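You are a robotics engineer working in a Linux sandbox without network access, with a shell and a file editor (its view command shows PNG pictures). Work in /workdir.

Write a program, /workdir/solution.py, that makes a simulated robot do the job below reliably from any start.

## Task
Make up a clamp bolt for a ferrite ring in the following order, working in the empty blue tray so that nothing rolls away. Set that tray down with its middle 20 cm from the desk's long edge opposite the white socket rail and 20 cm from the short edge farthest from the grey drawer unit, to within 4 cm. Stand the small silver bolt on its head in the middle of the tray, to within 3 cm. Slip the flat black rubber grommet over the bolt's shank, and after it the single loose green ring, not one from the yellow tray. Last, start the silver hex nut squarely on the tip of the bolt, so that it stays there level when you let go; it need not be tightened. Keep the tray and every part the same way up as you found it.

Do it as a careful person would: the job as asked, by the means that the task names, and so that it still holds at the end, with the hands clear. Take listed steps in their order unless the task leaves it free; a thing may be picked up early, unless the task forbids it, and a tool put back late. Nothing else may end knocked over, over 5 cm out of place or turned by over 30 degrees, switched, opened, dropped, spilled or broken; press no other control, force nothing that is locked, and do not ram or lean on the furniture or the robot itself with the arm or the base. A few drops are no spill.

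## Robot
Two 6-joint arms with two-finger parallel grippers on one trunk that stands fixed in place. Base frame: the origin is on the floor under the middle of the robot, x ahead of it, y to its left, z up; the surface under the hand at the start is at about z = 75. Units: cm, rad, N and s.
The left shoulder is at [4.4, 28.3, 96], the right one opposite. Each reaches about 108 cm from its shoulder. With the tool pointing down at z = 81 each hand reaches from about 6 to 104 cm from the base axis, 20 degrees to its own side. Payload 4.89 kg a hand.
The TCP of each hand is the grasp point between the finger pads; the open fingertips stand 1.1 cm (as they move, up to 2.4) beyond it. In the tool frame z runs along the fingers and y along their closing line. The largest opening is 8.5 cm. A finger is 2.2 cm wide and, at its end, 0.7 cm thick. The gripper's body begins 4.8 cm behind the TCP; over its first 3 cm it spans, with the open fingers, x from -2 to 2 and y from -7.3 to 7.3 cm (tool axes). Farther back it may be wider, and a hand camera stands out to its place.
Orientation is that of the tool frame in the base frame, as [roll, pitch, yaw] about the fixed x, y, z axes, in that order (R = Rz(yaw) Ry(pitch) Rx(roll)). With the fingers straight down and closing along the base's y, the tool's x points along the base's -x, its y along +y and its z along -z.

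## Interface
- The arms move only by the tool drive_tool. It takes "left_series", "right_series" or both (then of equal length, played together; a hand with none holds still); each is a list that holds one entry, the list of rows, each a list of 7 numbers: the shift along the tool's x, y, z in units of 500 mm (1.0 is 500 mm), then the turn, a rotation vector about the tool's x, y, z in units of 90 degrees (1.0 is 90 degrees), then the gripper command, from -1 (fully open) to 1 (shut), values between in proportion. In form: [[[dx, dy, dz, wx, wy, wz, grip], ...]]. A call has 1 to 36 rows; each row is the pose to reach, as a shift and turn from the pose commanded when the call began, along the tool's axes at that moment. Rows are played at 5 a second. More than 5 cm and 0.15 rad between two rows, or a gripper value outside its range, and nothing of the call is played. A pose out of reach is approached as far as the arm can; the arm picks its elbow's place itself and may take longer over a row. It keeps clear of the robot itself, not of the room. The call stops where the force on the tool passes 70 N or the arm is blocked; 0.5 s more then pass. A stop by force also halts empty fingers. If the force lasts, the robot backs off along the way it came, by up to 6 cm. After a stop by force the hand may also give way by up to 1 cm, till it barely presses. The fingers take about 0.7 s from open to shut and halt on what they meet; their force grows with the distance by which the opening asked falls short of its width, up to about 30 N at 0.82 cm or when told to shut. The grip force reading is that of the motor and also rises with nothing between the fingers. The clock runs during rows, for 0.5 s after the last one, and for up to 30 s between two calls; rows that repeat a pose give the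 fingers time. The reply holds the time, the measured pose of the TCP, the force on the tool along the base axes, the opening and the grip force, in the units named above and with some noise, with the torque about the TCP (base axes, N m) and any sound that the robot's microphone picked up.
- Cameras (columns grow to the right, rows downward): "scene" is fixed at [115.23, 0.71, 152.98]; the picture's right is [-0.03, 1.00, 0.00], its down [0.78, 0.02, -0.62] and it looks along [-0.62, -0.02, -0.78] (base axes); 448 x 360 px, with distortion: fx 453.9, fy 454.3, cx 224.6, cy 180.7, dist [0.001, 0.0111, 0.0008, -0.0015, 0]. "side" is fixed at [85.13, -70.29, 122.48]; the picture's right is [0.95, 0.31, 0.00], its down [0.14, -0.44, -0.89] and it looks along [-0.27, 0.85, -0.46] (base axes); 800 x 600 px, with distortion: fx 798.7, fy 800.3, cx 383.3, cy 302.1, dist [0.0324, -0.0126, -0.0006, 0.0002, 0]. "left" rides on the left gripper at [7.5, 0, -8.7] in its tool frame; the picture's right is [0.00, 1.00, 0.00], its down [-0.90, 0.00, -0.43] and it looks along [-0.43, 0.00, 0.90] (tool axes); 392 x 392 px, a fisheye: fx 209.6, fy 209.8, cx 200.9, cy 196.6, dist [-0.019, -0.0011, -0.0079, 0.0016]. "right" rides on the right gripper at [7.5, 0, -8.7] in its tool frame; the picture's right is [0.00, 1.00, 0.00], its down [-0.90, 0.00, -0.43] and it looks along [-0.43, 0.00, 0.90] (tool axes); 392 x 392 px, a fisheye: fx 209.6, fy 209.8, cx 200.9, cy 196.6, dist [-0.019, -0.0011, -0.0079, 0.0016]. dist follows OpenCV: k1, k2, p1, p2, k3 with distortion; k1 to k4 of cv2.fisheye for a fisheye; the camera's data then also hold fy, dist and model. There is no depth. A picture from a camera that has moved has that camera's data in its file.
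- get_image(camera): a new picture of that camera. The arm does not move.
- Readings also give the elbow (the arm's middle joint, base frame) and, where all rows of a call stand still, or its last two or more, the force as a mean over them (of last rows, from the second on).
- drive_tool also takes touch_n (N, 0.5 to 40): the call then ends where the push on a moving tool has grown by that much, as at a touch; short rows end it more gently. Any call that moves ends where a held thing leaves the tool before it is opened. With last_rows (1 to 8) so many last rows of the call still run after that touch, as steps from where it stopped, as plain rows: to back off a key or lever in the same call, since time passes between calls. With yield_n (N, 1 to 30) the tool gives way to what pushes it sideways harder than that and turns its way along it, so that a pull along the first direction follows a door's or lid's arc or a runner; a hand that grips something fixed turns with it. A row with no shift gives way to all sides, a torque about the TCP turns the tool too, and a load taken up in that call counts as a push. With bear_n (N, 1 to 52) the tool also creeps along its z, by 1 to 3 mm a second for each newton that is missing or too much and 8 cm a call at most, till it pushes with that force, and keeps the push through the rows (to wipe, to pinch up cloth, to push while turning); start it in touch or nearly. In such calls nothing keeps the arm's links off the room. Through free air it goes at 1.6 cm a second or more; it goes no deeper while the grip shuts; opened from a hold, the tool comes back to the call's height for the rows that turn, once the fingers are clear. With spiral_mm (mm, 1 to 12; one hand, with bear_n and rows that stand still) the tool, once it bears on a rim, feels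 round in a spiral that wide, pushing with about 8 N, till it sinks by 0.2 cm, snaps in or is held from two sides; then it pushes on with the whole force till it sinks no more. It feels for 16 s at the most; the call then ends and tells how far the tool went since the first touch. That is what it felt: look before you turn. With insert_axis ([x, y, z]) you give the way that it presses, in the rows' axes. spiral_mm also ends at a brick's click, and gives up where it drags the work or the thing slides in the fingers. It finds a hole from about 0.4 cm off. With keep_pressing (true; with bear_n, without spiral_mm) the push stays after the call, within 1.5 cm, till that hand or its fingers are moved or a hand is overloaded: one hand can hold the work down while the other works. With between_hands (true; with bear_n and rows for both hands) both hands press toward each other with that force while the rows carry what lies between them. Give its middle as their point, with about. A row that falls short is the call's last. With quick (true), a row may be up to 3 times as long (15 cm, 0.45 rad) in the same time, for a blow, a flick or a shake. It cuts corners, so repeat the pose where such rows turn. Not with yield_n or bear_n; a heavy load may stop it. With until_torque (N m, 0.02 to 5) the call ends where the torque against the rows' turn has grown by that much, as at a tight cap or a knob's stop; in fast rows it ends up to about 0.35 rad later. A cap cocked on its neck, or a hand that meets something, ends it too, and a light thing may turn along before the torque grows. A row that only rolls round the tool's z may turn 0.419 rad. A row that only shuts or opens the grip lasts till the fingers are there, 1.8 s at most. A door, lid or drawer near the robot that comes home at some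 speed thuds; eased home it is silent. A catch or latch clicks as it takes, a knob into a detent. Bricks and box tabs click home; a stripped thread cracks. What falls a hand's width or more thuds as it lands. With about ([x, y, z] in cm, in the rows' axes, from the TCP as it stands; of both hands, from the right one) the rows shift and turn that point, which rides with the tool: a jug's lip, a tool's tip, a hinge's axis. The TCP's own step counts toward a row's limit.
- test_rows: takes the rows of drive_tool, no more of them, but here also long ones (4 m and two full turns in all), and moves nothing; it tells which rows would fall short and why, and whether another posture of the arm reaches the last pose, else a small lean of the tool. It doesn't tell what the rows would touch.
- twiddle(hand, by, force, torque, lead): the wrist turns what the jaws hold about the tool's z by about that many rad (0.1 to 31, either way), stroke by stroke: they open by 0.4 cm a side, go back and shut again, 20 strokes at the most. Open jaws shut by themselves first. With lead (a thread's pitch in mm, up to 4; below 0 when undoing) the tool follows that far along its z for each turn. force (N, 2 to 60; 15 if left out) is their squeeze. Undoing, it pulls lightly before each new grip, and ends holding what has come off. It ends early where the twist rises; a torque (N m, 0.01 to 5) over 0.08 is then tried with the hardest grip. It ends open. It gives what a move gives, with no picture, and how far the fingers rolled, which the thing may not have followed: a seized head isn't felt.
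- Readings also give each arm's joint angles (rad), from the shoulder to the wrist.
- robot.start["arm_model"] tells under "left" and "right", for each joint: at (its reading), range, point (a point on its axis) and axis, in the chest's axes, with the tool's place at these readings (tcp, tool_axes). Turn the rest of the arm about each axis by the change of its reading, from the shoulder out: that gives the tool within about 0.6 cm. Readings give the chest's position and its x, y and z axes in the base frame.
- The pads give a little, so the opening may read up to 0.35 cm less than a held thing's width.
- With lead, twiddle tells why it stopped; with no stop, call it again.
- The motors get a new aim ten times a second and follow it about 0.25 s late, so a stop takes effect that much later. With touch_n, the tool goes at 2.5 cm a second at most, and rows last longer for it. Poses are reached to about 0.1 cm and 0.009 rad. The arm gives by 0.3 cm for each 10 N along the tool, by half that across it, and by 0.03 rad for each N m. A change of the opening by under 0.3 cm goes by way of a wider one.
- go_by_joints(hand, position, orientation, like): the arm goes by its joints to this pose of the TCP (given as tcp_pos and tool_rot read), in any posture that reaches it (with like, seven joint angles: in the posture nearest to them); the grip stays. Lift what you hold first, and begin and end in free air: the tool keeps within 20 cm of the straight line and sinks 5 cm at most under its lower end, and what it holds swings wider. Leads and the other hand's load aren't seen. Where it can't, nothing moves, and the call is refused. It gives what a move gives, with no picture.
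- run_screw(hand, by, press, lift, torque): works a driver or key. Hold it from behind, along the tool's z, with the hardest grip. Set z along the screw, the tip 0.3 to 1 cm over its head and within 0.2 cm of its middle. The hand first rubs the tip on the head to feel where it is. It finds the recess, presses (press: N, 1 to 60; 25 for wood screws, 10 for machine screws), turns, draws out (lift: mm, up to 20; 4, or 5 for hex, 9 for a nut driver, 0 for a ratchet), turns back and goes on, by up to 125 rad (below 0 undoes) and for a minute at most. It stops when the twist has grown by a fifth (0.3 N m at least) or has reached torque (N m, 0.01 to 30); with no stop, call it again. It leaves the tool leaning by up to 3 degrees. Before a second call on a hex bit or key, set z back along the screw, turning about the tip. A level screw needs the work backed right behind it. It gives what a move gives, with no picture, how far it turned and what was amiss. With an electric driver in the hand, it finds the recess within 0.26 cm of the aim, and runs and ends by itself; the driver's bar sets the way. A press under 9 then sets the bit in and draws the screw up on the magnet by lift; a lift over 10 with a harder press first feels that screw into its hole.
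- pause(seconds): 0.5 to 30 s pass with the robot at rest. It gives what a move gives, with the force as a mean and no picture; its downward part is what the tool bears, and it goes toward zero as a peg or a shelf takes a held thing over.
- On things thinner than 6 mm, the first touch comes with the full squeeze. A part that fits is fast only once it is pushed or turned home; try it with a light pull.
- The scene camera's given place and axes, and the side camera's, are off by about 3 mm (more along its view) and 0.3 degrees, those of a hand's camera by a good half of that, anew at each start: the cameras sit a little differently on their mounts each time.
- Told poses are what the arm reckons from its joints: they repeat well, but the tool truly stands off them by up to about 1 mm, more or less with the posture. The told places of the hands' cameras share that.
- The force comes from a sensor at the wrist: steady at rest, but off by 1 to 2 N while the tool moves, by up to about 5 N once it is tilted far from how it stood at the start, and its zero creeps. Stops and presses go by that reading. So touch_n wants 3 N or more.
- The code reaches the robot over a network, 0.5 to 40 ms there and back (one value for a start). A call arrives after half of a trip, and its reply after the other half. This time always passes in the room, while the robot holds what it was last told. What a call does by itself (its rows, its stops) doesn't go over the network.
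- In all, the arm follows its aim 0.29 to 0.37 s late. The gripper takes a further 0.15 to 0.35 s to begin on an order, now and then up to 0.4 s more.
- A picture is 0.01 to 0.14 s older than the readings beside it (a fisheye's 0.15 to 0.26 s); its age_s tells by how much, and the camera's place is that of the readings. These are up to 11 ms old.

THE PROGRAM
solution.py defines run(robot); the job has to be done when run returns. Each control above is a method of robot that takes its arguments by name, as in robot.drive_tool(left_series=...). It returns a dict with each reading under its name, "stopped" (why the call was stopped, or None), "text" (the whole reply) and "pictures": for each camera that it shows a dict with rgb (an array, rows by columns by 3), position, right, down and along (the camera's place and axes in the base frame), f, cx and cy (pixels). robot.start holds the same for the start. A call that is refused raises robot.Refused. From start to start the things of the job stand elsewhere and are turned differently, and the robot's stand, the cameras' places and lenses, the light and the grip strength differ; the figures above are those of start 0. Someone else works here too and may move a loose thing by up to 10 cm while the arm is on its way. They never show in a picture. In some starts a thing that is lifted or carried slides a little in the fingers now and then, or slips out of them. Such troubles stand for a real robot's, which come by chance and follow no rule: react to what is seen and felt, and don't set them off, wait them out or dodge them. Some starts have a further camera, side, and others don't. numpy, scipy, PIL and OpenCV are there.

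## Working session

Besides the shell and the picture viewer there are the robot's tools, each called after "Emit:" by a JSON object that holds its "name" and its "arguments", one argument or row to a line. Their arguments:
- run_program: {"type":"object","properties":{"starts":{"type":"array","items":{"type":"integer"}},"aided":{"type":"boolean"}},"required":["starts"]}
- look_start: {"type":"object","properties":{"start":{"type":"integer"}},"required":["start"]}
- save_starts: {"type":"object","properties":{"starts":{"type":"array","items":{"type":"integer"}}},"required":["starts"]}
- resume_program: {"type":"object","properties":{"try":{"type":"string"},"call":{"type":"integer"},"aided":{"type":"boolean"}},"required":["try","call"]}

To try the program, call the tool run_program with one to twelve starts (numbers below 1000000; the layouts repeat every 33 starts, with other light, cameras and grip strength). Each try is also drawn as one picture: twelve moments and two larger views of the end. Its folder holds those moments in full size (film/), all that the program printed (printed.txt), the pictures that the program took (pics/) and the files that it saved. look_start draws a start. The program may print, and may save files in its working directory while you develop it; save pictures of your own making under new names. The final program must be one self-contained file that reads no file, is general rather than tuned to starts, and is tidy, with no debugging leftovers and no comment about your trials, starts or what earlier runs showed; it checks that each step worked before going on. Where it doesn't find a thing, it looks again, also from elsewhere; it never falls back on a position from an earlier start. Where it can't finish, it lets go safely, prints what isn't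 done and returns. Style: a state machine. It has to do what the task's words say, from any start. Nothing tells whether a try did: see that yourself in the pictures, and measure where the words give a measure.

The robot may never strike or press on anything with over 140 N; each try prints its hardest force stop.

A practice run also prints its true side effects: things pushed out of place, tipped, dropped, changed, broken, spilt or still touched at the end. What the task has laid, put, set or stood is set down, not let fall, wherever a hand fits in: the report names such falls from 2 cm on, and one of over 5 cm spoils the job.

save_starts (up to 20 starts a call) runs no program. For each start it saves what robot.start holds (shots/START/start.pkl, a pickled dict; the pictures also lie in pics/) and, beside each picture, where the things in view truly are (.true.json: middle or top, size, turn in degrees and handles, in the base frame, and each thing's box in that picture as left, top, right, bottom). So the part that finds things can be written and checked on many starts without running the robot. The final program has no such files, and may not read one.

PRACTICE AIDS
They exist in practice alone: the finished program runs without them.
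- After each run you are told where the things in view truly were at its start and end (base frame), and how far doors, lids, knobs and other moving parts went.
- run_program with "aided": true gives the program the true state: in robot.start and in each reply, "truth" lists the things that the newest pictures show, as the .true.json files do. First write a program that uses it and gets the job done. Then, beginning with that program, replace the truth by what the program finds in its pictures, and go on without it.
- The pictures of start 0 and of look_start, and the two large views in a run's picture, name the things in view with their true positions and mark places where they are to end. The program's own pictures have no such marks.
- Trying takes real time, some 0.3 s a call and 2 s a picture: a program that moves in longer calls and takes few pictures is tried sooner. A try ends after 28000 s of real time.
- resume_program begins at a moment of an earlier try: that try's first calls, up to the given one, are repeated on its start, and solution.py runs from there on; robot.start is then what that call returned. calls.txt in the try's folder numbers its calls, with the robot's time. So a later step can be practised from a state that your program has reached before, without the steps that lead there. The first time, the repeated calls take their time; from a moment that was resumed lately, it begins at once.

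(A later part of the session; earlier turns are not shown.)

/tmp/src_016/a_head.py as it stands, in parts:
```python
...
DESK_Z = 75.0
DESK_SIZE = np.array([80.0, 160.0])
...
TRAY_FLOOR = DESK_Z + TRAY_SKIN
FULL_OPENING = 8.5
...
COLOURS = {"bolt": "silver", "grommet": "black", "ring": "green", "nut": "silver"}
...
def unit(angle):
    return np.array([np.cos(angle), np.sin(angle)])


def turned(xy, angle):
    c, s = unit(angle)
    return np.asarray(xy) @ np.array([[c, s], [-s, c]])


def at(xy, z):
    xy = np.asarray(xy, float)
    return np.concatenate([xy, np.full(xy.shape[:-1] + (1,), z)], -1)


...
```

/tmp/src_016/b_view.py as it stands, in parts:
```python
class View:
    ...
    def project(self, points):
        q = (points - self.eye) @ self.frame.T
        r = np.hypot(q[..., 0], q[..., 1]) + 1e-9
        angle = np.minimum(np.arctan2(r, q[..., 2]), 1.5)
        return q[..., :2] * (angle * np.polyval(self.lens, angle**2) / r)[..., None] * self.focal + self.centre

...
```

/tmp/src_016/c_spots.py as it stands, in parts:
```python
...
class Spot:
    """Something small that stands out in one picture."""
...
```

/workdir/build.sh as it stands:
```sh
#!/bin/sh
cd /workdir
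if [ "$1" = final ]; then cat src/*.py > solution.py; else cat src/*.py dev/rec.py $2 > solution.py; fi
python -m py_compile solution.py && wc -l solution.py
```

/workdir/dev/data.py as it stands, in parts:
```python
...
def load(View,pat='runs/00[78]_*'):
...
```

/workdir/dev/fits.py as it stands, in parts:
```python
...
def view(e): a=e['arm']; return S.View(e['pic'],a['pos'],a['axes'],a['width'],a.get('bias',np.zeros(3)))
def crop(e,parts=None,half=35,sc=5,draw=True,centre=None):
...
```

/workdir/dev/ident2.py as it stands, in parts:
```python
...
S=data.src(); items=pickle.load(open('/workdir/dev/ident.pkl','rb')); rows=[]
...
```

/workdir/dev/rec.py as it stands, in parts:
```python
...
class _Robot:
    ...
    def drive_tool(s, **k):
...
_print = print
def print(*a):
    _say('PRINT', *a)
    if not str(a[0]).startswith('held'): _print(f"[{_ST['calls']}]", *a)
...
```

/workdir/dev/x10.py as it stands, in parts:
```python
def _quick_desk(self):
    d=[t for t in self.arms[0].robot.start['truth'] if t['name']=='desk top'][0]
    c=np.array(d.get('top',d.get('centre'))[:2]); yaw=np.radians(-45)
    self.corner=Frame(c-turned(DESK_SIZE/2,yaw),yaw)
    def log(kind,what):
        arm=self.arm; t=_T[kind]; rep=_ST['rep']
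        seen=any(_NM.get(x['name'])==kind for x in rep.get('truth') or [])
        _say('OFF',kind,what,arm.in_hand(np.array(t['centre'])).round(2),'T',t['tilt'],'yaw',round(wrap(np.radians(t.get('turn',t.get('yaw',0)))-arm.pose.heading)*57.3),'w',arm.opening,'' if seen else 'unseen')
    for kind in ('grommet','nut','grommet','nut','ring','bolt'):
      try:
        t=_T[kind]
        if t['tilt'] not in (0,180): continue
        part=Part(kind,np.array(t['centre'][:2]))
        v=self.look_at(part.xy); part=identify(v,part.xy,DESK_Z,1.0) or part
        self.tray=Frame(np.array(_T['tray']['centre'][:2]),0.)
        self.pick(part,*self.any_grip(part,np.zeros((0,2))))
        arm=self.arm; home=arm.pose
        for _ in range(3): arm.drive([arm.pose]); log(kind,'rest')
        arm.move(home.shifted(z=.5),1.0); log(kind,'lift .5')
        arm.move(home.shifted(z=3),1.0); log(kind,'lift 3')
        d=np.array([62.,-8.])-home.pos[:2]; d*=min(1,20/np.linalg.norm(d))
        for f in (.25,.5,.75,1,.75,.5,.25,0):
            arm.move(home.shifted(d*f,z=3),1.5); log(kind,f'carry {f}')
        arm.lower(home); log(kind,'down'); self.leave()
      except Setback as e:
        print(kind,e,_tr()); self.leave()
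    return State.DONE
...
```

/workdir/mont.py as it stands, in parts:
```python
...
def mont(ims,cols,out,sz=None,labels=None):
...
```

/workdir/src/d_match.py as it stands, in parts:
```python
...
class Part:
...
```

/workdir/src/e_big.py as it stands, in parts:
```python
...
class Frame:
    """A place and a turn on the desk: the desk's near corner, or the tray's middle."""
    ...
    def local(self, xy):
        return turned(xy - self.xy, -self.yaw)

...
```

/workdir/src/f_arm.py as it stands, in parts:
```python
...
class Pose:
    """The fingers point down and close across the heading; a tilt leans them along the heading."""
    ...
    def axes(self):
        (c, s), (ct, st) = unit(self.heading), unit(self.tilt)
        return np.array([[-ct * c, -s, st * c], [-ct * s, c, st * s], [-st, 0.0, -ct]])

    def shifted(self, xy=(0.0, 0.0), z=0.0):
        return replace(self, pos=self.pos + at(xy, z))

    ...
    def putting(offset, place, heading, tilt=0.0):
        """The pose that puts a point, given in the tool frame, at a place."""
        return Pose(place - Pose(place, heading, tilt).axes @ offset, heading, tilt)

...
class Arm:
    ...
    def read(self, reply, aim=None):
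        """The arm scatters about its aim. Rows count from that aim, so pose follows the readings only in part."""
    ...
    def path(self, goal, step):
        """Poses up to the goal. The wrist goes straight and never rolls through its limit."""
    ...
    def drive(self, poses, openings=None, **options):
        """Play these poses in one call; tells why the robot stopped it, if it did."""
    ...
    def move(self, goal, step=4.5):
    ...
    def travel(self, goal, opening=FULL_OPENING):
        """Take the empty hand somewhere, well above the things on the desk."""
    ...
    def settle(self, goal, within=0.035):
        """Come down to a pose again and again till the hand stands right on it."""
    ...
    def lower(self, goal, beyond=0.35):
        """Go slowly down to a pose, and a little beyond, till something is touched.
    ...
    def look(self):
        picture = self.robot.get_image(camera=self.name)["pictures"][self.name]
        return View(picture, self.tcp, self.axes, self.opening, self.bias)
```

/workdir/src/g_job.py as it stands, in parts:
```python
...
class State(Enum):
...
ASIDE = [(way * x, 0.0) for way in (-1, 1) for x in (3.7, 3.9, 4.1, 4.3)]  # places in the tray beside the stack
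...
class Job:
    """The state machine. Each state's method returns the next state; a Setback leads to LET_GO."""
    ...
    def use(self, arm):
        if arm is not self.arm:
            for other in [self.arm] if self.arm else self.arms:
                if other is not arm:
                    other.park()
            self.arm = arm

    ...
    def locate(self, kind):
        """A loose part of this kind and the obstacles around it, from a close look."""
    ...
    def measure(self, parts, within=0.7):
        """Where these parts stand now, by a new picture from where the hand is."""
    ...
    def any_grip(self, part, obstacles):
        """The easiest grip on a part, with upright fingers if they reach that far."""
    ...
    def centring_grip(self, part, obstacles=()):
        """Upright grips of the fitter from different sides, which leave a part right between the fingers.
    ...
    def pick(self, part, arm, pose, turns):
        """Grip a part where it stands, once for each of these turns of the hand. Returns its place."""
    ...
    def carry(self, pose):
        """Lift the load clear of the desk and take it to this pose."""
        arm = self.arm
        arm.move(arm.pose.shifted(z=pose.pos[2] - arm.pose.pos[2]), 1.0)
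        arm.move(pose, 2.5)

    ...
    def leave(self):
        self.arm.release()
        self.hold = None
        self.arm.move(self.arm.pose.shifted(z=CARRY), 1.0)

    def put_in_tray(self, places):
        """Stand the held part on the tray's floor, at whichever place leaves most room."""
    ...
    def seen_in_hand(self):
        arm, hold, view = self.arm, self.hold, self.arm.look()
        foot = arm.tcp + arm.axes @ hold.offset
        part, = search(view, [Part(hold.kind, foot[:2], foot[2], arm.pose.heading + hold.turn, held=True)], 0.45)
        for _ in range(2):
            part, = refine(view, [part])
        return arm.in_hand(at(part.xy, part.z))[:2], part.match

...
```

```bash
cd /workdir; cat > dev/x12.py <<'E'
def _quick_desk(self):
    d=[t for t in self.arms[0].robot.start['truth'] if t['name']=='desk top']
    c=np.array(d[0]['top'][:2]) if d else np.array([120.2,21.2]); yaw=np.radians(-45)
    self.corner=Frame(c-turned(DESK_SIZE/2,yaw),yaw)
    self.spots=[Spot(np.array(_T[k]['centre'][:2]),COLOURS[k],3.) for k in COLOURS if k in _T]
    self.tray_leads=[(160,np.array(_T['tray']['centre'][:2]))]
    return State.SET_TRAY
Job.find_desk=_quick_desk
def _mount(self,kind):
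    part,obs=self.locate(kind)
    self.pick(part,*self.any_grip(part,obs)); part=self.put_in_tray(ASIDE)
    arm=self.fitter; self.use(arm)
    for n in range(8):
        bolt,=self.stack
        axis=self.pick(bolt,*self.centring_grip(bolt)); self.stack=[replace(bolt,xy=axis)]; self.leave()
        arm.move(Pose(at(axis,DESK_Z+5.2),.35)); sb=self.measure(self.stack)[0].xy-axis
        self.pick(part,*self.centring_grip(part)); hold=self.hold; seat=TRAY_FLOOR+.4; w=arm.opening
        pose=Pose.putting(hold.offset,at(axis,seat),.35); over=pose.shifted(z=1.95)
        self.carry(over.shifted(z=1.0)); seen,m=self.seen_in_hand()
        res=[]
        for d in [np.zeros(2)]+[.11*unit(a*np.pi/3) for a in (0,3,1,4,2,5)]:
            c=_ST['calls']; arm.settle(over.shifted(d)); c=_ST['calls']-c
            e0=(arm.tcp+arm.axes@hold.offset)[:2]-axis
            touch=arm.lower(pose.shifted(d)); e1=(arm.tcp+arm.axes@hold.offset)[:2]-axis
            res.append((c,(100*e0).round().astype(int).tolist(),(100*e1).round().astype(int).tolist(),round(touch,2)))
            if touch<.3: break
            arm.look(); arm.move(arm.pose.shifted(z=.4),1.)
        _print(n,'bolt',(100*sb).round().astype(int),'off',round(100*hold.offset[0]),'seen-off',(100*(seen-hold.offset[:2])).round().astype(int),'w',w,'T',_T['grommet']['tilt'],res)
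        part=self.put_in_tray(ASIDE)
    return State.DONE
Job.mount=_mount
E
./build.sh dev dev/x12.py
```

```text
1168 solution.py
```

Emit:
{"name": "run_program", "arguments": {
  "starts": [1,2,7],
  "aided": true
}}

```text
start 1: the program ran to its end; ended at 958 s after 405 calls; force stops 0; side effects: none; picture: runs/021_start1/film.png
truly, at the start (base frame, cm): blue board tray middle [64.5, 6.8, 76.1], turned -112.0 degrees; M6 bolt middle [75.9, -14.3, 76.0], turned -100.0 degrees; blue board tray top [64.5, 6.8, 75.2], turned -112.0 degrees; rubber grommet middle [82.6, 0.1, 75.2], turned -77.0 degrees; green ferrite ring middle [84.7, -12.6, 75.5], turned 86.0 degrees; M6 nut middle [52.2, -19.4, 75.2], turned 152.0 degrees; gate transformer board middle [83.8, -44.4, 76.4], turned 40.0 degrees; transformer wire middle [85.6, -39.5, 75.3]; driver board middle [90.8, -35.0, 76.0], turned 47.0 degrees; red pulse box middle [89.5, -49.2, 76.1], turned 45.0 degrees; overcurrent sense lead middle [89.9, -52.6, 75.5]; feedback sense lead middle [89.8, -53.0, 75.5]; power bridge board middle [95.4, -40.6, 77.8], turned 45.0 degrees
truly, at the end (base frame, cm): blue board tray middle [63.8, -7.1, 76.1], turned 178.0 degrees; M6 bolt middle [63.6, -7.3, 76.2], turned -98.0 degrees; blue board tray top [63.8, -7.1, 75.2], turned 178.0 degrees; rubber grommet middle [59.7, -7.0, 75.5], turned 125.0 degrees; green ferrite ring middle [84.7, -12.6, 75.5], turned 86.0 degrees; M6 nut middle [52.2, -19.4, 75.2], turned 152.0 degrees
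0 bolt [ 1 -3] off 0 seen-off [-7  1] w 1.61 T 1 [(3, [-1, 1], [2, 3], np.float64(-0.05))]
1 bolt [-2 -1] off -1 seen-off [-8  0] w 1.55 T 0 [(7, [-2, 1], [2, 0], np.float64(-0.03))]
2 bolt [-1  3] off -1 seen-off [-9 -2] w 1.61 T 1 [(5, [0, 4], [-3, 0], np.float64(-0.03))]
3 bolt [-8  0] off -1 seen-off [-2 -2] w 1.61 T 1 [(7, [2, -3], [4, -3], np.float64(0.0))]
4 bolt [-2 -1] off 1 seen-off [-7  3] w 1.55 T 2 [(1, [1, 4], [6, -3], np.float64(-0.03))]
5 bolt [ 0 -3] off 0 seen-off [-11   0] w 1.61 T 0 [(1, [1, 0], [4, 2], np.float64(-0.01))]
6 bolt [-2 -1] off 0 seen-off [-7 -2] w 1.61 T 1 [(7, [1, -1], [5, 3], np.float64(0.04))]
7 bolt [-3  0] off 6 seen-off [-9 -2] w 1.55 T 1 [(5, [3, 0], [-3, -2], np.float64(-0.01))]
b(63.6,-7.3,76.2) g(59.7,-7.0,75.5) n(52.2,-19.4,75.2) r(84.7,-12.6,75.5) t(63.8,-7.1,76.1) calls 405 pics 42 cpu 5

start 2: the program ran to its end; ended at 1056 s after 483 calls; force stops 0; side effects: none; picture: runs/021_start2/film.png
truly, at the start (base frame, cm): blue board tray middle [86.8, 20.9, 76.1], turned 128.0 degrees; desk top top [123.7, 17.7, 75.0], turned -135.0 degrees; M6 bolt middle [61.1, -18.9, 76.0], turned 39.0 degrees; blue board tray top [86.8, 20.9, 75.2], turned 128.0 degrees; rubber grommet middle [86.0, -9.9, 75.2], turned 64.0 degrees; green ferrite ring middle [62.7, -31.6, 75.5], turned 21.0 degrees; M6 nut middle [85.7, -32.8, 75.2], turned -95.0 degrees; green plug middle [87.1, -38.9, 75.3], turned -98.0 degrees; gate transformer board middle [87.4, -47.9, 76.4], turned 40.0 degrees
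truly, at the end (base frame, cm): blue board tray middle [67.3, -10.6, 76.1], turned 147.0 degrees; desk top top [123.7, 17.7, 75.0], turned -135.0 degrees; M6 bolt middle [67.4, -11.1, 76.2], turned 37.0 degrees; blue board tray top [67.3, -10.6, 75.2], turned 147.0 degrees; rubber grommet middle [63.9, -8.5, 75.5], turned -83.0 degrees; green ferrite ring middle [62.7, -31.6, 75.5], turned 21.0 degrees; M6 nut middle [85.7, -32.8, 75.2], turned -95.0 degrees
truly, parts that move: bench supply voltage knob turns from 0 (shut) to 270 (open) degrees: 0 at the start, 0 to 0 on the way, 0 at the end; bench supply current limit knob turns from 0 (shut) to 270 (open) degrees: 135 at the start, 135 to 135 on the way, 135 at the end; kit tester function knob turns from 0 (shut) to 270 (open) degrees: 0 at the start, 0 to 0 on the way, 0 at the end
0 bolt [  4 -12] off 3 seen-off [ 0 -7] w 1.56 T 0 [(5, [-1, 4], [0, -1], np.float64(0.01))]
1 bolt [  3 -13] off 1 seen-off [-1 -9] w 1.6 T 1 [(3, [-3, 1], [3, 1], np.float64(1.58)), (13, [10, 1], [12, 3], np.float64(1.58)), (7, [-8, 2], [-4, 1], np.float64(1.58)), (3, [6, 5], [7, 6], np.float64(1.55)), (1, [-5, -8], [-4, -7], np.float64(1.57)), (5, [-5, 9], [-1, 10], np.float64(1.57)), (1, [5, -11], [9, -2], np.float64(1.55))]
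2 bolt [ 3 -6] off -1 seen-off [-1 -9] w 1.6 T 0 [(3, [-1, -3], [3, 0], np.float64(-0.01))]
3 bolt [ 1 -6] off 0 seen-off [-2 -6] w 1.56 T 0 [(3, [0, 3], [4, 2], np.float64(0.01))]
4 bolt [ 2 -9] off -2 seen-off [ -4 -10] w 1.6 T 1 [(1, [1, 3], [6, -2], np.float64(-0.04))]
5 bolt [  3 -12] off -6 seen-off [-3 -9] w 1.6 T 0 [(1, [1, 0], [6, -4], np.float64(0.01))]
6 bolt [ 2 -4] off -1 seen-off [-7 -8] w 1.56 T 0 [(1, [2, 0], [4, 3], np.float64(1.6)), (5, [9, -1], [9, 1], np.float64(1.58)), (1, [-10, 0], [-1, 5], np.float64(1.58)), (7, [9, 9], [12, 10], np.float64(-0.01))]
7 bolt [ 1 -9] off 2 seen-off [ 0 -7] w 1.6 T 1 [(9, [-4, -2], [3, 3], np.float64(0.04))]
b(67.4,-11.1,76.2) g(63.9,-8.5,75.5) n(85.7,-32.8,75.2) r(62.7,-31.6,75.5) t(67.3,-10.6,76.1) calls 483 pics 54 cpu 6

start 7: the program ran to its end; ended at 1097 s after 497 calls; force stops 0; side effects: none; picture: runs/021_start7/film.png
truly, at the start (base frame, cm): blue board tray middle [70.5, 14.9, 76.1], turned -160.0 degrees; M6 bolt middle [94.7, 5.9, 76.0], turned 149.0 degrees; blue board tray top [70.5, 14.9, 75.2], turned -160.0 degrees; rubber grommet middle [97.0, -10.5, 75.2], turned 1.0 degrees; green ferrite ring middle [75.9, 1.1, 75.5], turned 23.0 degrees; M6 nut middle [71.0, -20.4, 75.2], turned 38.0 degrees; brass spacer middle [82.1, -11.2, 75.5], turned -135.0 degrees; green plug middle [83.6, -35.4, 75.3], turned -98.0 degrees; transformer wire middle [85.6, -39.5, 75.3]; transformer wire middle [85.9, -39.5, 75.3]; driver dust cap middle [88.3, -37.3, 75.8], turned -43.0 degrees; gate transformer board middle [83.8, -44.4, 76.4], turned 40.0 degrees; driver board middle [90.8, -35.0, 76.0], turned 47.0 degrees; blue plug middle [83.3, -48.8, 76.0], turned -131.0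 degrees; 4A gate lead plug middle [95.1, -31.8, 75.3], turned -155.0 degrees; pulse rate knob middle [86.5, -49.9, 76.2], turned to 0.0 degrees (shut 0.0, open 270.0)
truly, at the end (base frame, cm): blue board tray middle [63.9, -7.3, 76.1], turned 129.0 degrees; desk top top [120.2, 21.2, 75.0], turned -135.0 degrees; M6 bolt middle [63.1, -6.9, 76.2], turned 152.0 degrees; blue board tray top [63.9, -7.3, 75.2], turned 129.0 degrees; rubber grommet middle [65.7, -10.1, 75.5], turned -33.0 degrees; green ferrite ring middle [75.9, 1.1, 75.5], turned 23.0 degrees; M6 nut middle [71.0, -20.4, 75.2], turned 38.0 degrees; blue plug middle [83.3, -48.8, 76.0], turned -131.0 degrees
truly, parts that move: pulse rate knob turns from 0 (shut) to 270 (open) degrees: 0 at the start, 0 to 0 on the way, 0 at the end; bench supply voltage knob turns from 0 (shut) to 270 (open) degrees: 0 at the start, 0 to 0 on the way, 0 at the end; bench supply power button slides from 0 (shut) to 2 (open) mm: -0 at the start, -0 to -0 on the way, -0 at the end; bench supply current limit knob turns from 0 (shut) to 270 (open) degrees: 135 at the start, 135 to 135 on the way, 135 at the end
[9] SET_TRAY: the tray is no longer where it was
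0 bolt [1 0] off 1 seen-off [-4  2] w 1.61 T 1 [(5, [1, 0], [4, 0], np.float64(0.02))]
1 bolt [0 1] off 3 seen-off [-8  0] w 1.56 T 0 [(1, [2, 0], [3, 3], np.float64(1.65)), (3, [12, -3], [16, -4], np.float64(1.62)), (5, [-13, 4], [-11, 2], np.float64(1.62)), (5, [7, 12], [10, 11], np.float64(1.62)), (3, [-4, -9], [-2, -6], np.float64(1.62)), (7, [-6, 10], [-5, 8], np.float64(1.55)), (7, [5, -8], [7, -4], np.float64(1.63))]
2 bolt [-1  1] off -2 seen-off [-5  2] w 1.56 T 0 [(7, [-1, 0], [4, 3], np.float64(-0.01))]
3 bolt [-3  1] off 1 seen-off [-3  2] w 1.56 T 1 [(1, [-2, 0], [-2, 1], np.float64(-0.01))]
4 bolt [-3  2] off -2 seen-off [-1 -1] w 1.52 T 1 [(1, [3, -1], [4, 2], np.float64(0.02))]
5 bolt [-1  3] off -1 seen-off [1 1] w 1.56 T 1 [(3, [3, -1], [2, 3], np.float64(1.61)), (3, [11, -2], [8, 1], np.float64(1.61)), (11, [-8, -2], [-5, -2], np.float64(1.61)), (7, [9, 7], [9, 9], np.float64(0.02))]
6 bolt [-2  0] off -3 seen-off [-4  4] w 1.61 T 0 [(1, [1, 2], [1, 7], np.float64(0.01))]
7 bolt [ 3 -2] off 1 seen-off [-1  1] w 1.56 T 0 [(1, [3, 0], [1, 4], np.float64(-0.02))]
b(63.1,-6.9,76.2) g(65.7,-10.1,75.5) n(71.0,-20.4,75.2) r(75.9,1.1,75.5) t(63.9,-7.3,76.1) calls 497 pics 56 cpu 7
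```

```bash
cd /workdir; cat > /tmp/a.py <<'E'
from dev.fits import *
ims=[];lab=[]
for run in ('021_start2','021_start7'):
    L=pickle.load(open(f'runs/{run}/log.pkl','rb'))
    idx=[i for i,e in enumerate(L) if e['tag']=='' or e['tag']=='mount']
    print(run,[(i,L[i]['tag']) for i in idx][:12])
    for i in idx[:9]:
        e=L[i]; v=view(e); c=v.project(v.tcp+v.axes@[0,0,2.9]).round().astype(int)
        ims.append(crop(e,[],24,4,False,centre=c)); lab.append(f'{run[4:]} {i}')
mont(ims,6,'/tmp/v.png',labels=lab)
E
python /tmp/a.py; grep -E "lower|close|PRINT" runs/021_start7/trace.txt | sed -n 8,42p | cut -c1-120
```

```text
021_start2 [(20, ''), (21, ''), (22, ''), (23, ''), (24, ''), (25, ''), (26, ''), (47, ''), (48, ''), (49, '')]
021_start7 [(22, ''), (23, ''), (24, ''), (25, ''), (26, ''), (27, ''), (28, ''), (45, ''), (46, ''), (47, '')]
[54 124s] PRINT held views [[10.0, -18.0]] [0. 0. 0.]
[54 124s] PRINT held sight [63.23 -7.03] [[0.0, 0.0]]
[65 150s] lower right 0.11 err [ 0.04 -0.01] F[-0.2, -0.1, 1.0] h-2.44 t-0.30
[68 159s] close True w1.56 gf17.1
[71 169s] lower right 0.17 err [-0.03 -0.07] F[0.0, 0.5, 1.5] h-1.04 t-0.29
[79 184s] lower right 0.04 err [0.05 0.03] F[0.2, -0.4, 1.0] h-0.53 t0.00
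[82 195s] close True w0.55 gf28.3
[86 209s] close True w0.55 gf28.7
[96 226s] lower right 0.03 err [-0.02 -0.04] F[0.3, -0.1, 0.8] h-0.17 t-0.00
[99 235s] close True w1.61 gf17.7
[103 248s] close True w1.61 gf16.8
[112 265s] lower right 0.02 err [0.04 0.  ] F[0.9, -0.4, 1.9] h0.35 t0.00
[115 274s] lower right 0.03 err [ 0.03 -0.02] F[0.9, 0.0, 0.4] h-0.52 t-0.00
[123 288s] lower right 0.03 err [-0.02  0.02] F[0.8, -0.2, 1.0] h-0.52 t-0.01
[126 298s] close True w0.55 gf29.4
[130 312s] close True w0.55 gf28.9
[140 329s] lower right 0.04 err [0.02 0.02] F[0.6, 0.0, 0.4] h-0.18 t0.00
[143 338s] close True w1.56 gf18.0
[147 351s] close True w1.56 gf16.9
[153 362s] lower right 1.65 err [0.03 0.03] F[-0.4, 0.6, 0.9] h0.35 t0.00
[160 370s] lower right 1.62 err [ 0.05 -0.03] F[0.1, -0.2, 1.6] h0.36 t-0.00
[169 382s] lower right 1.62 err [0.01 0.02] F[0.6, -0.4, 1.4] h0.35 t-0.00
[178 393s] lower right 1.62 err [0.03 0.01] F[0.4, 0.4, 1.0] h0.36 t0.00
[185 402s] lower right 1.62 err [0.04 0.04] F[0.1, -0.4, 1.4] h0.35 t-0.01
[196 417s] lower right 1.55 err [ 0.   -0.01] F[-0.1, 0.2, -0.2] h0.35 t-0.00
[207 431s] lower right 1.63 err [0.01 0.05] F[0.2, 0.1, 0.6] h0.35 t-0.00
[212 441s] lower right 0.04 err [ 0.05 -0.03] F[0.4, 0.3, 0.5] h-0.52 t-0.00
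[220 456s] lower right 0.04 err [0.01 0.03] F[-0.7, 0.0, 1.0] h-0.53 t-0.00
[223 466s] close True w0.55 gf29.3
[227 480s] close True w0.55 gf28.9
[237 497s] lower right 0.02 err [0.06 0.  ] F[-0.1, -0.4, 1.5] h-0.17 t0.00
[240 506s] close True w1.56 gf17.2
[244 520s] close True w1.56 gf19.6
[255 540s] lower right -0.01 err [0.03 0.03] F[0.0, -0.5, 0.7] h0.35 t0.00
[258 549s] lower right 0.01 err [0.06 0.01] F[-0.2, 0.4, 0.3] h-0.34 t0.00
```

View /tmp/v.png

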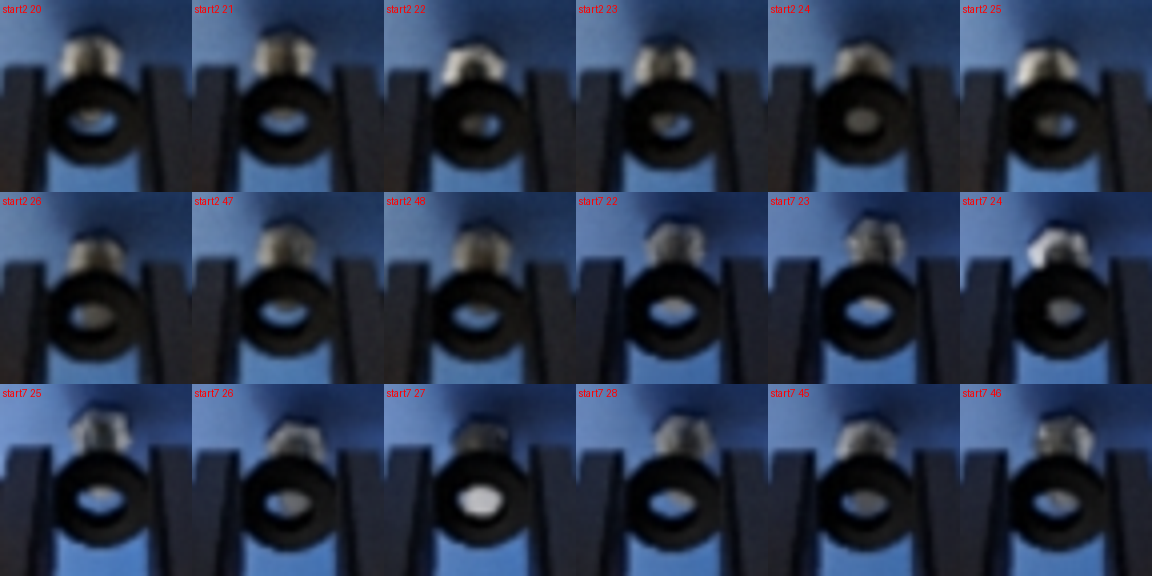

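```bash
cd /workdir; cat > /tmp/a.py <<'E'
from dev.fits import *
for run in ('021_start2','021_start7','021_start1'):
    L=pickle.load(open(f'runs/{run}/log.pkl','rb'))
    print(run)
    line=''
    for i,e in enumerate(L):
        T=e['T']; f=e['fits'][-1][0] if e['fits'] else None
        if e['tag']=='measure' : print(line); line=f"{i} bolt seen {f['xy'].round(2)} | "
        if e['tag'] in('measure','seen_in_hand') or (e['tag']=='pick/measure' and f['kind']=='grommet'):
            line+=f"b{T['bolt']['centre'][:2]} t{T['tray']['centre'][:2]},{T['tray']['yaw']:.0f} "
            if e['tag']=='pick/measure': 
                fr=S.Frame(np.array(T['tray']['centre'][:2]),np.radians(T['tray']['yaw'])); line+=f"g{fr.local(f['xy']).round(1)} "
        if e['tag']=='': line+='X'
    print(line)
E
python /tmp/a.py
```

```text
021_start2
b[66.9, -10.5] t[67.1, -10.6],147 g[-15.5 -10.8] 
13 bolt seen [ 66.96 -10.73] | b[66.9, -10.6] t[67.2, -10.6],147 b[66.9, -10.6] t[67.2, -10.6],147 g[-3.7  0.1] b[66.9, -10.6] t[67.2, -10.6],147 
17 bolt seen [ 66.94 -10.76] | b[66.9, -10.7] t[67.2, -10.6],147 b[66.9, -10.7] t[67.2, -10.6],147 g[4.  0.1] b[66.9, -10.7] t[67.2, -10.6],147 XXXXXXX
28 bolt seen [ 67.13 -10.73] | b[67.1, -10.6] t[67.2, -10.6],147 b[67.1, -10.6] t[67.2, -10.6],147 g[4.  0.1] b[67.1, -10.7] t[67.2, -10.6],147 
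32 bolt seen [ 67.18 -10.79] | b[67.2, -10.7] t[67.2, -10.6],147 b[67.2, -10.7] t[67.2, -10.6],147 g[4. 0.] b[67.2, -10.7] t[67.2, -10.6],147 
36 bolt seen [ 67.24 -10.9 ] | b[67.2, -10.8] t[67.2, -10.6],147 b[67.2, -10.8] t[67.2, -10.6],147 g[3.8 0.1] b[67.2, -10.8] t[67.2, -10.6],147 
40 bolt seen [ 67.26 -11.01] | b[67.2, -10.9] t[67.2, -10.6],147 b[67.2, -10.9] t[67.2, -10.6],147 g[3.8 0.1] b[67.3, -10.9] t[67.2, -10.6],147 
44 bolt seen [ 67.25 -11.11] | b[67.2, -11.0] t[67.3, -10.6],147 b[67.2, -11.0] t[67.3, -10.6],147 g[3.9 0.1] b[67.2, -11.0] t[67.3, -10.6],147 XXX
51 bolt seen [ 67.35 -11.18] | b[67.3, -11.1] t[67.3, -10.6],147 b[67.3, -11.1] t[67.3, -10.6],147 g[3.9 0.1] b[67.3, -11.1] t[67.3, -10.6],147 
021_start7
b[63.3, -7.1] t[63.8, -7.4],129 g[-23.2 -23.9] 
15 bolt seen [63.3  -7.08] | b[63.3, -7.1] t[63.8, -7.4],129 b[63.3, -7.1] t[63.8, -7.4],129 g[-3.4  0.3] b[63.3, -7.1] t[63.8, -7.3],129 
19 bolt seen [63.31 -7.12] | b[63.3, -7.1] t[63.8, -7.3],129 b[63.3, -7.1] t[63.8, -7.3],129 g[-3.6  0.3] b[63.3, -7.1] t[63.8, -7.3],129 XXXXXXX
30 bolt seen [63.28 -7.03] | b[63.3, -7.0] t[63.9, -7.3],129 b[63.3, -7.0] t[63.9, -7.3],129 g[-3.6  0.4] b[63.3, -7.0] t[63.9, -7.3],129 
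34 bolt seen [63.27 -7.07] | b[63.3, -7.1] t[63.9, -7.3],129 b[63.3, -7.1] t[63.9, -7.3],129 g[-3.4  0.4] b[63.3, -7.1] t[63.9, -7.3],129 
38 bolt seen [63.17 -7.06] | b[63.2, -7.0] t[63.9, -7.3],129 b[63.2, -7.0] t[63.9, -7.3],129 g[-3.6  0.4] b[63.2, -7.1] t[63.9, -7.3],129 
42 bolt seen [63.21 -7.07] | b[63.2, -7.1] t[63.9, -7.3],129 b[63.2, -7.1] t[63.9, -7.3],129 g[-3.4  0.4] b[63.2, -7.1] t[63.9, -7.3],129 XXX
49 bolt seen [63.15 -7.01] | b[63.1, -7.0] t[63.9, -7.3],129 b[63.1, -7.0] t[63.9, -7.3],129 g[-3.3  0.5] b[63.2, -7.0] t[63.9, -7.3],129 
53 bolt seen [63.18 -6.93] | b[63.1, -6.9] t[63.9, -7.3],129 b[63.1, -6.9] t[63.9, -7.3],129 g[-3.4  0.4] b[63.2, -6.9] t[63.9, -7.3],129 
021_start1
b[63.5, -7.2] t[63.7, -7.2],178 g[-18.6  -8. ] 
11 bolt seen [63.48 -7.21] | b[63.5, -7.2] t[63.7, -7.2],178 b[63.5, -7.2] t[63.7, -7.2],178 g[-3.7 -0.1] b[63.5, -7.2] t[63.7, -7.2],178 
15 bolt seen [63.46 -7.26] | b[63.5, -7.3] t[63.7, -7.2],178 b[63.5, -7.3] t[63.7, -7.2],178 g[ 4.1 -0.1] b[63.5, -7.3] t[63.7, -7.2],178 
19 bolt seen [63.46 -7.25] | b[63.5, -7.3] t[63.7, -7.2],178 b[63.5, -7.3] t[63.7, -7.2],178 g[ 4.  -0.1] b[63.5, -7.3] t[63.7, -7.2],178 
23 bolt seen [63.41 -7.27] | b[63.5, -7.3] t[63.7, -7.2],178 b[63.5, -7.3] t[63.7, -7.2],178 g[4.1 0. ] b[63.5, -7.3] t[63.7, -7.2],178 
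27 bolt seen [63.45 -7.3 ] | b[63.5, -7.3] t[63.7, -7.2],178 b[63.5, -7.3] t[63.7, -7.2],178 g[ 4.1 -0.1] b[63.5, -7.3] t[63.7, -7.2],178 
31 bolt seen [63.47 -7.34] | b[63.5, -7.3] t[63.7, -7.2],178 b[63.5, -7.3] t[63.7, -7.2],178 g[ 4.1 -0.1] b[63.5, -7.3] t[63.7, -7.2],178 
35 bolt seen [63.46 -7.28] | b[63.5, -7.3] t[63.8, -7.2],178 b[63.5, -7.3] t[63.8, -7.2],178 g[ 4.1 -0.1] b[63.5, -7.3] t[63.8, -7.2],178 
39 bolt seen [63.54 -7.3 ] | b[63.6, -7.3] t[63.8, -7.1],178 b[63.6, -7.3] t[63.8, -7.1],178 g[4.2 0. ] b[63.6, -7.3] t[63.8, -7.1],178 
```

```bash
cd /workdir; cat > dev/x13.py <<'E'
def _quick_desk(self):
    arm=self.arms[0]; self.use(arm); arm.asked=1.5
    over=Pose(np.array([63.,-7.,84.]),.35); tip=lambda:(arm.tcp+2.5*arm.axes[:,2])[:2]-over.pos[:2]
    arm.travel(over,1.5)
    def raw(dz,**k):
        g=1-2*arm.asked/FULL_OPENING
        rep=arm.robot.drive_tool(right_series=[[[0,0,z/50,0,0,0,g] for z in dz]],**k); arm.read(rep,arm.pose.pos-[0,0,dz[-1]])
    for name in ('path touch','raw touch','raw','raw hold','raw1'):
        E=[]
        for n in range(14):
            arm.move(over.shifted(unit(n)*2,1.)); arm.move(over.shifted(z=1.)); arm.move(over); e=[tip()]
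            for k in range(2):
                if name=='path touch': arm.drive(arm.path(over.shifted(z=-.4*(k+1)),.17),touch_n=4)
                if name=='raw touch': raw([.13,.27,.4],touch_n=4)
                if name=='raw': raw([.13,.27,.4])
                if name=='raw hold': raw([.13,.27,.4,.4,.4,.4])
                if name=='raw1': raw([.4,.4,.4,.4])
                e.append(tip())
            E.append(e)
        E=100*np.array(E); D=np.diff(E,axis=1)
        _print(name,'start',E[:,0].mean(0).round(1),E[:,0].std(0).round(1),'step1',D[:,0].mean(0).round(1),D[:,0].std(0).round(1),'step2',D[:,1].mean(0).round(1),D[:,1].std(0).round(1),'end',E[:,2].std(0).round(1))
    E=[]
    for n in range(10): raw([0,0,0]); E.append([*tip()*100,*(100*(arm.tcp-over.pos)[:2])])
    _print(np.array(E).round().tolist())
    return State.DONE
Job.find_desk=_quick_desk
E
./build.sh dev dev/x13.py
```

```text
1163 solution.py
```

Emit:
{"name": "run_program", "arguments": {
  "starts": [2]
}}

```text
start 2: the program ran to its end; ended at 530 s after 363 calls; force stops 0; side effects: none; picture: runs/022_start2/film.png
truly, at the start (base frame, cm): blue board tray middle [86.8, 20.9, 76.1], turned 128.0 degrees; desk top top [123.7, 17.7, 75.0], turned -135.0 degrees; M6 bolt middle [61.1, -18.9, 76.0], turned 39.0 degrees; blue board tray top [86.8, 20.9, 75.2], turned 128.0 degrees; rubber grommet middle [86.0, -9.9, 75.2], turned 64.0 degrees; green ferrite ring middle [62.7, -31.6, 75.5], turned 21.0 degrees; M6 nut middle [85.7, -32.8, 75.2], turned -95.0 degrees; green plug middle [87.1, -38.9, 75.3], turned -98.0 degrees; gate transformer board middle [87.4, -47.9, 76.4], turned 40.0 degrees
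truly, at the end (base frame, cm): blue board tray middle [86.8, 20.9, 76.1], turned 128.0 degrees; desk top top [123.7, 17.7, 75.0], turned -135.0 degrees; M6 bolt middle [61.1, -18.9, 76.0], turned 39.0 degrees; blue board tray top [86.8, 20.9, 75.2], turned 128.0 degrees; rubber grommet middle [86.0, -9.9, 75.2], turned 64.0 degrees; green ferrite ring middle [62.7, -31.6, 75.5], turned 21.0 degrees; M6 nut middle [85.7, -32.8, 75.2], turned -95.0 degrees
path touch start [-1.3 -0.2] [3.1 3.1] step1 [1.8 1.2] [2.8 3.7] step2 [ 0.8 -0.9] [3.2 4.7] end [2.6 2.3]
raw touch start [-0.4  0.1] [2.6 3. ] step1 [0.9 0.8] [1.3 1.2] step2 [ 0.4 -0.1] [1.8 2.2] end [2.2 2.8]
raw start [-0.2  0.2] [3.2 2.9] step1 [0.4 0.5] [1.5 1.2] step2 [ 1. -0.] [1.2 1.7] end [2.2 3. ]
raw hold start [-0.4 -0.3] [1.9 2.7] step1 [1.9 0.4] [1.9 2.3] step2 [-0.1 -0.2] [1.5 2.5] end [2.4 2.3]
raw1 start [1.  1.2] [2.6 3. ] step1 [-1.1 -0.6] [1.2 2.7] step2 [0.9 0.7] [1.5 1.5] end [3.1 2.9]
[[-1.0, 4.0, -2.0, 4.0], [-1.0, 4.0, -2.0, 4.0], [-1.0, 4.0, -2.0, 4.0], [-1.0, 4.0, -2.0, 4.0], [-1.0, 4.0, -2.0, 4.0], [-1.0, 4.0, -2.0, 4.0], [-1.0, 4.0, -2.0, 4.0], [-1.0, 4.0, -2.0, 4.0], [-1.0, 4.0, -2.0, 4.0], [-1.0, 4.0, -2.0, 4.0]]
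 calls 363 pics 0 cpu 1
```

```bash
cd /workdir
grep -E "locate|PRINT|stand_bolt" runs/018_start8/trace.txt | cut -c1-110 | head -50
```

```text
[50 112s]   #17 stand_bolt/locate/look_at bolt(88.32,-8.03) m0.85
[50 112s]   #17 stand_bolt/locate/look_at nut(88.31,-8.11) m0.93
[54 124s]   #18 stand_bolt/locate/look_at spacer(98.88,14.14) m0.62
[84 188s]   #31 stand_bolt/locate/look_at bolt(88.33,-8.03) m0.82
[84 188s]   #31 stand_bolt/locate/look_at nut(88.35,-8.19) m0.88
[88 199s]   #32 stand_bolt/locate/look_at bolt(98.54,14.27) m0.70
[88 199s]   #32 stand_bolt/locate/look_at spacer(98.82,14.20) m0.59
[92 211s]   #33 stand_bolt/locate/look_at bolt(84.31,-18.33) m0.76
[92 211s]   #33 stand_bolt/locate/look_at nut(84.06,-18.11) m0.58
[92 211s]   #33 stand_bolt/locate/look_at spacer(84.08,-18.27) m0.65
[94 213s]   #34 stand_bolt/locate/look_at bolt(86.63,-27.72) m0.70
[94 213s]   #34 stand_bolt/locate/look_at nut(86.04,-27.01) m0.71
[94 213s]   #34 stand_bolt/locate/look_at spacer(86.62,-27.62) m0.66
[96 215s]   #35 stand_bolt/locate/look_at bolt(87.83,-34.67) m0.76
[96 215s]   #35 stand_bolt/locate/look_at nut(87.88,-34.80) m0.61
[96 215s]   #35 stand_bolt/locate/look_at spacer(87.78,-34.73) m0.65
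[124 281s]   #46 stand_bolt/locate/look_at bolt(88.32,-8.00) m0.80
[124 281s]   #46 stand_bolt/locate/look_at nut(88.35,-8.14) m0.86
[124 281s]   #46 stand_bolt/locate/look_at spacer(87.50,-9.48) m0.84
[128 292s]   #47 stand_bolt/locate/look_at bolt(98.57,14.26) m0.64
[132 304s]   #48 stand_bolt/locate/look_at bolt(84.35,-18.35) m0.70
[132 304s]   #48 stand_bolt/locate/look_at nut(84.48,-18.20) m0.56
[132 304s]   #48 stand_bolt/locate/look_at spacer(84.14,-18.26) m0.59
[134 306s]   #49 stand_bolt/locate/look_at spacer(83.18,-13.48) m0.46
[136 308s]   #50 stand_bolt/locate/look_at bolt(78.26,-17.33) m0.59
[136 308s]   #50 stand_bolt/locate/look_at spacer(77.60,-17.52) m0.67
[138 313s]   #51 stand_bolt/locate/look_at bolt(96.35,-24.40) m0.58
[138 313s] PRINT STAND_BOLT: the bolt is nowhere to be seen
[144 324s]   #53 stand_bolt/locate/look_at bolt(88.33,-8.00) m0.79
[144 324s]   #53 stand_bolt/locate/look_at nut(88.34,-8.03) m0.96
[148 336s]   #54 stand_bolt/locate/look_at bolt(98.55,14.24) m0.70
[148 336s]   #54 stand_bolt/locate/look_at nut(98.61,14.34) m0.58
[148 336s]   #54 stand_bolt/locate/look_at spacer(98.81,14.12) m0.62
[152 347s]   #55 stand_bolt/locate/look_at bolt(84.34,-18.33) m0.69
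[152 347s]   #55 stand_bolt/locate/look_at nut(84.37,-18.20) m0.59
[152 347s]   #55 stand_bolt/locate/look_at spacer(84.17,-18.22) m0.57
[154 350s]   #56 stand_bolt/locate/look_at bolt(92.60,-23.82) m0.74
[154 350s]   #56 stand_bolt/locate/look_at nut(93.63,-25.62) m0.74
[154 350s]   #56 stand_bolt/locate/look_at spacer(93.43,-25.49) m0.74
[156 353s]   #57 stand_bolt/locate/look_at spacer(84.23,-8.01) m0.66
[158 355s]   #58 stand_bolt/locate/look_at spacer(79.71,-13.51) m0.59
[192 433s]   #72 stand_bolt/locate/look_at bolt(88.26,-8.08) m0.87
[192 433s]   #72 stand_bolt/locate/look_at nut(88.30,-8.08) m0.95
[195 439s]   #73 stand_bolt/locate/look_at spacer(99.25,-13.10) m0.45
[198 445s]   #74 stand_bolt/locate/look_at bolt(89.35,-12.57) m0.68
[198 445s]   #74 stand_bolt/locate/look_at nut(89.34,-10.56) m0.69
[198 445s]   #74 stand_bolt/locate/look_at spacer(89.47,-12.43) m0.55
[200 449s]   #75 stand_bolt/locate/look_at bolt(93.45,-23.12) m0.69
[200 449s]   #75 stand_bolt/locate/look_at nut(92.89,-23.30) m0.67
[200 449s]   #75 stand_bolt/locate/look_at spacer(92.85,-22.93) m0.64
```

```bash
cd /workdir; grep -E "bolt\(98" runs/018_start8/trace.txt | cut -c1-110; cat > /tmp/a.py <<'E'
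from dev.fits import *
L=pickle.load(open('runs/018_start8/log.pkl','rb'))
ims=[];lab=[]
for i,e in enumerate(L):
    v=view(e)
    if 'look_at' in e['tag'] and 'scan' not in e['tag'] and np.linalg.norm(v.eye[:2]-[98.4,14.2])<14 and len(ims)<12:
        p=S.Part('bolt',np.array([98.5,14.25]))
        ims.append(crop(e,[p],30,4,False)); lab.append(f'{i} {(v.eye-[98.4,14.2,75]).round()}')
ims.append(Image.fromarray(view(L[18]).rgb).resize((240,240)));lab.append('18')
mont(ims,5,'/tmp/v.png',labels=lab)
E
python /tmp/a.py; cat dev/ident2.py | head -50; cat dev/data.py
```

```text
[88 199s]   #32 stand_bolt/locate/look_at bolt(98.54,14.27) m0.70
[128 292s]   #47 stand_bolt/locate/look_at bolt(98.57,14.26) m0.64
[148 336s]   #54 stand_bolt/locate/look_at bolt(98.55,14.24) m0.70
[228 511s]   #87 stand_bolt/locate/look_at bolt(98.56,14.22) m0.70
[246 550s]   #93 stand_bolt/locate/look_at bolt(98.57,14.24) m0.71
[330 728s]   #127 stand_bolt/locate/look_at bolt(98.56,14.24) m0.66
[350 770s]   #134 stand_bolt/locate/look_at bolt(98.56,14.28) m0.67
[390 859s]   #151 stand_bolt/locate/look_at bolt(98.56,14.26) m0.73
[434 960s]   #167 stand_bolt/locate/look_at bolt(98.53,14.31) m0.61
[454 1003s]   #174 stand_bolt/locate/look_at bolt(98.56,14.31) m0.76
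[458 1008s]   #175 stand_bolt/pick/measure bolt(98.85,13.99) m0.62
import sys,pickle,numpy as np
sys.path.insert(0,'/workdir/dev'); import data
S=data.src(); items=pickle.load(open('/workdir/dev/ident.pkl','rb')); rows=[]
def score(v,p,margin,nb):
    P=S.Patch(v,[p],margin); px=P.pixels()[0,0]
    plain=np.stack([g[P.mask] for g in P.ground[:nb]],1).astype(float)
    miss,det=((P.left_over(px,b)**2).sum() for b in (P.basis([p]),plain)); n=1e-4*px.shape[-1]
    return 1-(miss+n)/(det+n)
for pic,tcp,axes,op,xy,lab,src in items:
    v=S.View(pic,tcp,axes,op); r={}
    z=75.2 if v.rgb[tuple(v.project(S.at(xy+[1.5,0],75)).astype(int)[::-1])][2]>1.3*v.rgb[tuple(v.project(S.at(xy+[1.5,0],75)).astype(int)[::-1])][0] else 75.
    for k in S.SHAPES:
        p=S.search(v,[S.Part(k,np.array(xy),z)],1.0)[0]
        if p.match<.4: continue
        ok=S.colour_suits(v,p); p=S.refine(v,[p])[0]
        r[k]=dict(p=vars(p),ok=ok,m=p.match,col=S.colours(v,p),**{f's{m}_{nb}':score(v,p,m,nb) for m in (3,6,10) for nb in (3,6)})
    rows.append((lab,src,r))
pickle.dump(rows,open('/workdir/dev/ident2.pkl','wb'))
import glob,pickle,numpy as np
NM={'M6 bolt':'bolt','rubber grommet':'grommet','green ferrite ring':'ring','M6 nut':'nut','brass spacer':'spacer','blue board tray':'tray'}
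def load(View,pat='runs/00[78]_*'):
    out={}
    for d in sorted(glob.glob('/workdir/'+pat)):
        L=pickle.load(open(d+'/log.pkl','rb')); T={}; rec=[]; allT={}
        for e in L:
            for t in e['truth']:
                if t['name'] in NM and 'centre' in t: allT.setdefault(NM[t['name']],t)
                if t['name']=='desk top': allT['desk']=t
        T=dict(allT)
        for e in L:
            for t in e['truth']:
                if t['name'] in NM and 'centre' in t: T[NM[t['name']]]=t
            if e['arm'] is None: continue
            a=e['arm']; rec.append((e['tag'],View(e['pic'],a['pos'],a['axes'],a['width']),dict(T)))
        out[d.split('/')[-1]]=rec
    return out
def src(*names):
    import types,sys
    m=types.ModuleType('sol'); sys.modules['sol']=m
    fs=sorted(glob.glob('/workdir/src/*.py'))
    exec(compile(''.join(open(f).read() for f in fs),'sol','exec'),m.__dict__)
    return m
```

View /tmp/v.png

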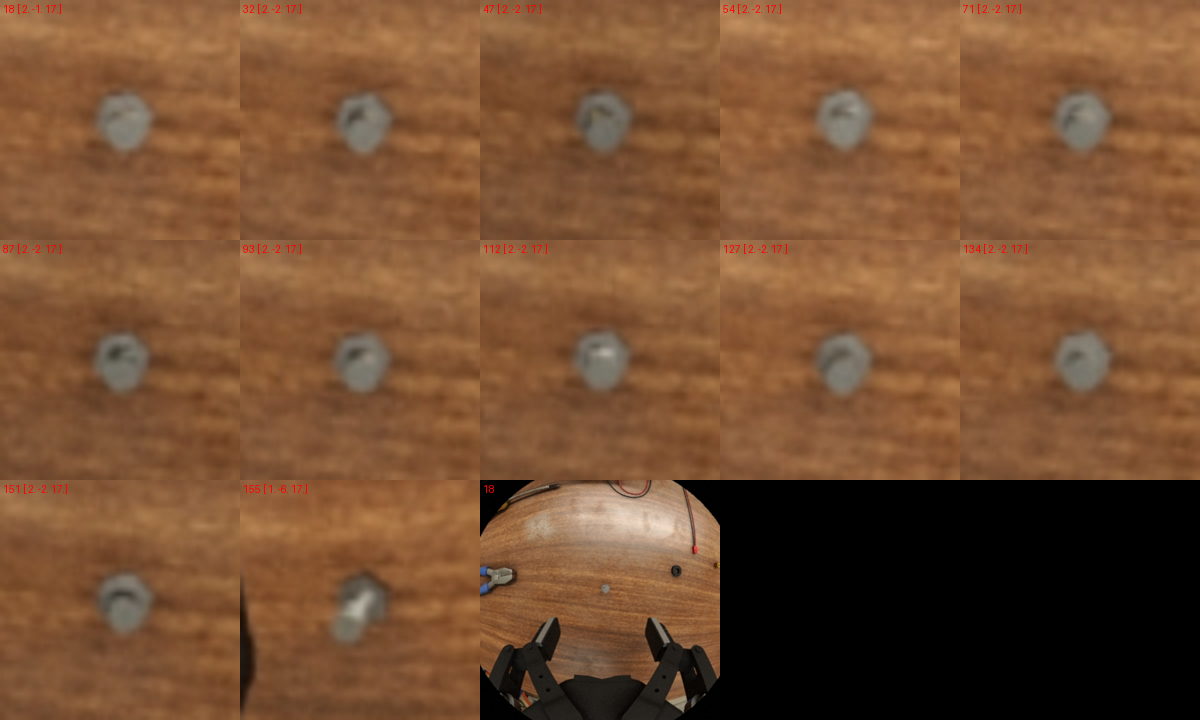

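```bash
cd /workdir; cat dev/ident.py | head -40; python - <<'E'
import pickle,collections
it=pickle.load(open('/workdir/dev/ident.pkl','rb')); print(len(it),collections.Counter(i[5] for i in it))
E
```

```text
import sys,glob,pickle,numpy as np,collections
sys.path.insert(0,'/workdir/dev'); sys.path.insert(0,'/workdir')
import data
def collect(S):
    """(view, xy, z, label, src) for spots near the picture's middle in close views"""
    out=[]
    for run,rec in data.load(S.View).items():
        for i,(tag,v,T) in enumerate(rec):
            if v.eye[2]<94: out.append((v,T,f'{run}#{i}',None))
    for d in sorted(glob.glob('/workdir/runs/0*')):
        if int(d.split('/')[-1][:3])<9: continue
        try: L=pickle.load(open(d+'/log.pkl','rb'))
        except Exception: continue
        for i,e in enumerate(L):
            if 'locate/look_at' in e['tag'] and e['T']:
                a=e['arm']; out.append((S.View(e['pic'],a['pos'],a['axes'],a['width']),e['T'],f"{d.split('/')[-1]}#{i}",None))
    return out
if __name__=='__main__':
    S=data.src(); items=[]; seen=set()
    for v,T,src,_ in collect(S):
        key=(src.split('#')[0],tuple(np.round(v.eye/1.5)))
        if key in seen: continue
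        seen.add(key)
        spots,_=S.find_spots(v,lambda xy:np.ones(xy.shape[:-1],bool))
        near=[s for s in spots if S.apart(v.project(S.at(s.xy,75.4)),v.centre)<60 and s.colour!='other']
        for s in sorted(near,key=lambda s:S.apart(v.project(S.at(s.xy,75.4)),v.centre))[:3]:
            lab=[k for k,t in T.items() if k in S.SHAPES and S.apart(t['centre'][:2],s.xy)<1.1]
            items.append((dict(rgb=v.rgb,position=v.eye,right=v.frame[0],down=v.frame[1],along=v.frame[2],f=v.focal[0],fy=v.focal[1],cx=v.centre[0],cy=v.centre[1],dist=v.lens[3::-1]),v.tcp,v.axes,v.opening,s.xy,lab[0] if lab else 'none',src))
    print(collections.Counter(i[5] for i in items)); pickle.dump(items,open('/workdir/dev/ident.pkl','wb'))
332 Counter({'none': 241, 'bolt': 25, 'grommet': 24, 'nut': 20, 'ring': 18, 'spacer': 4})
```

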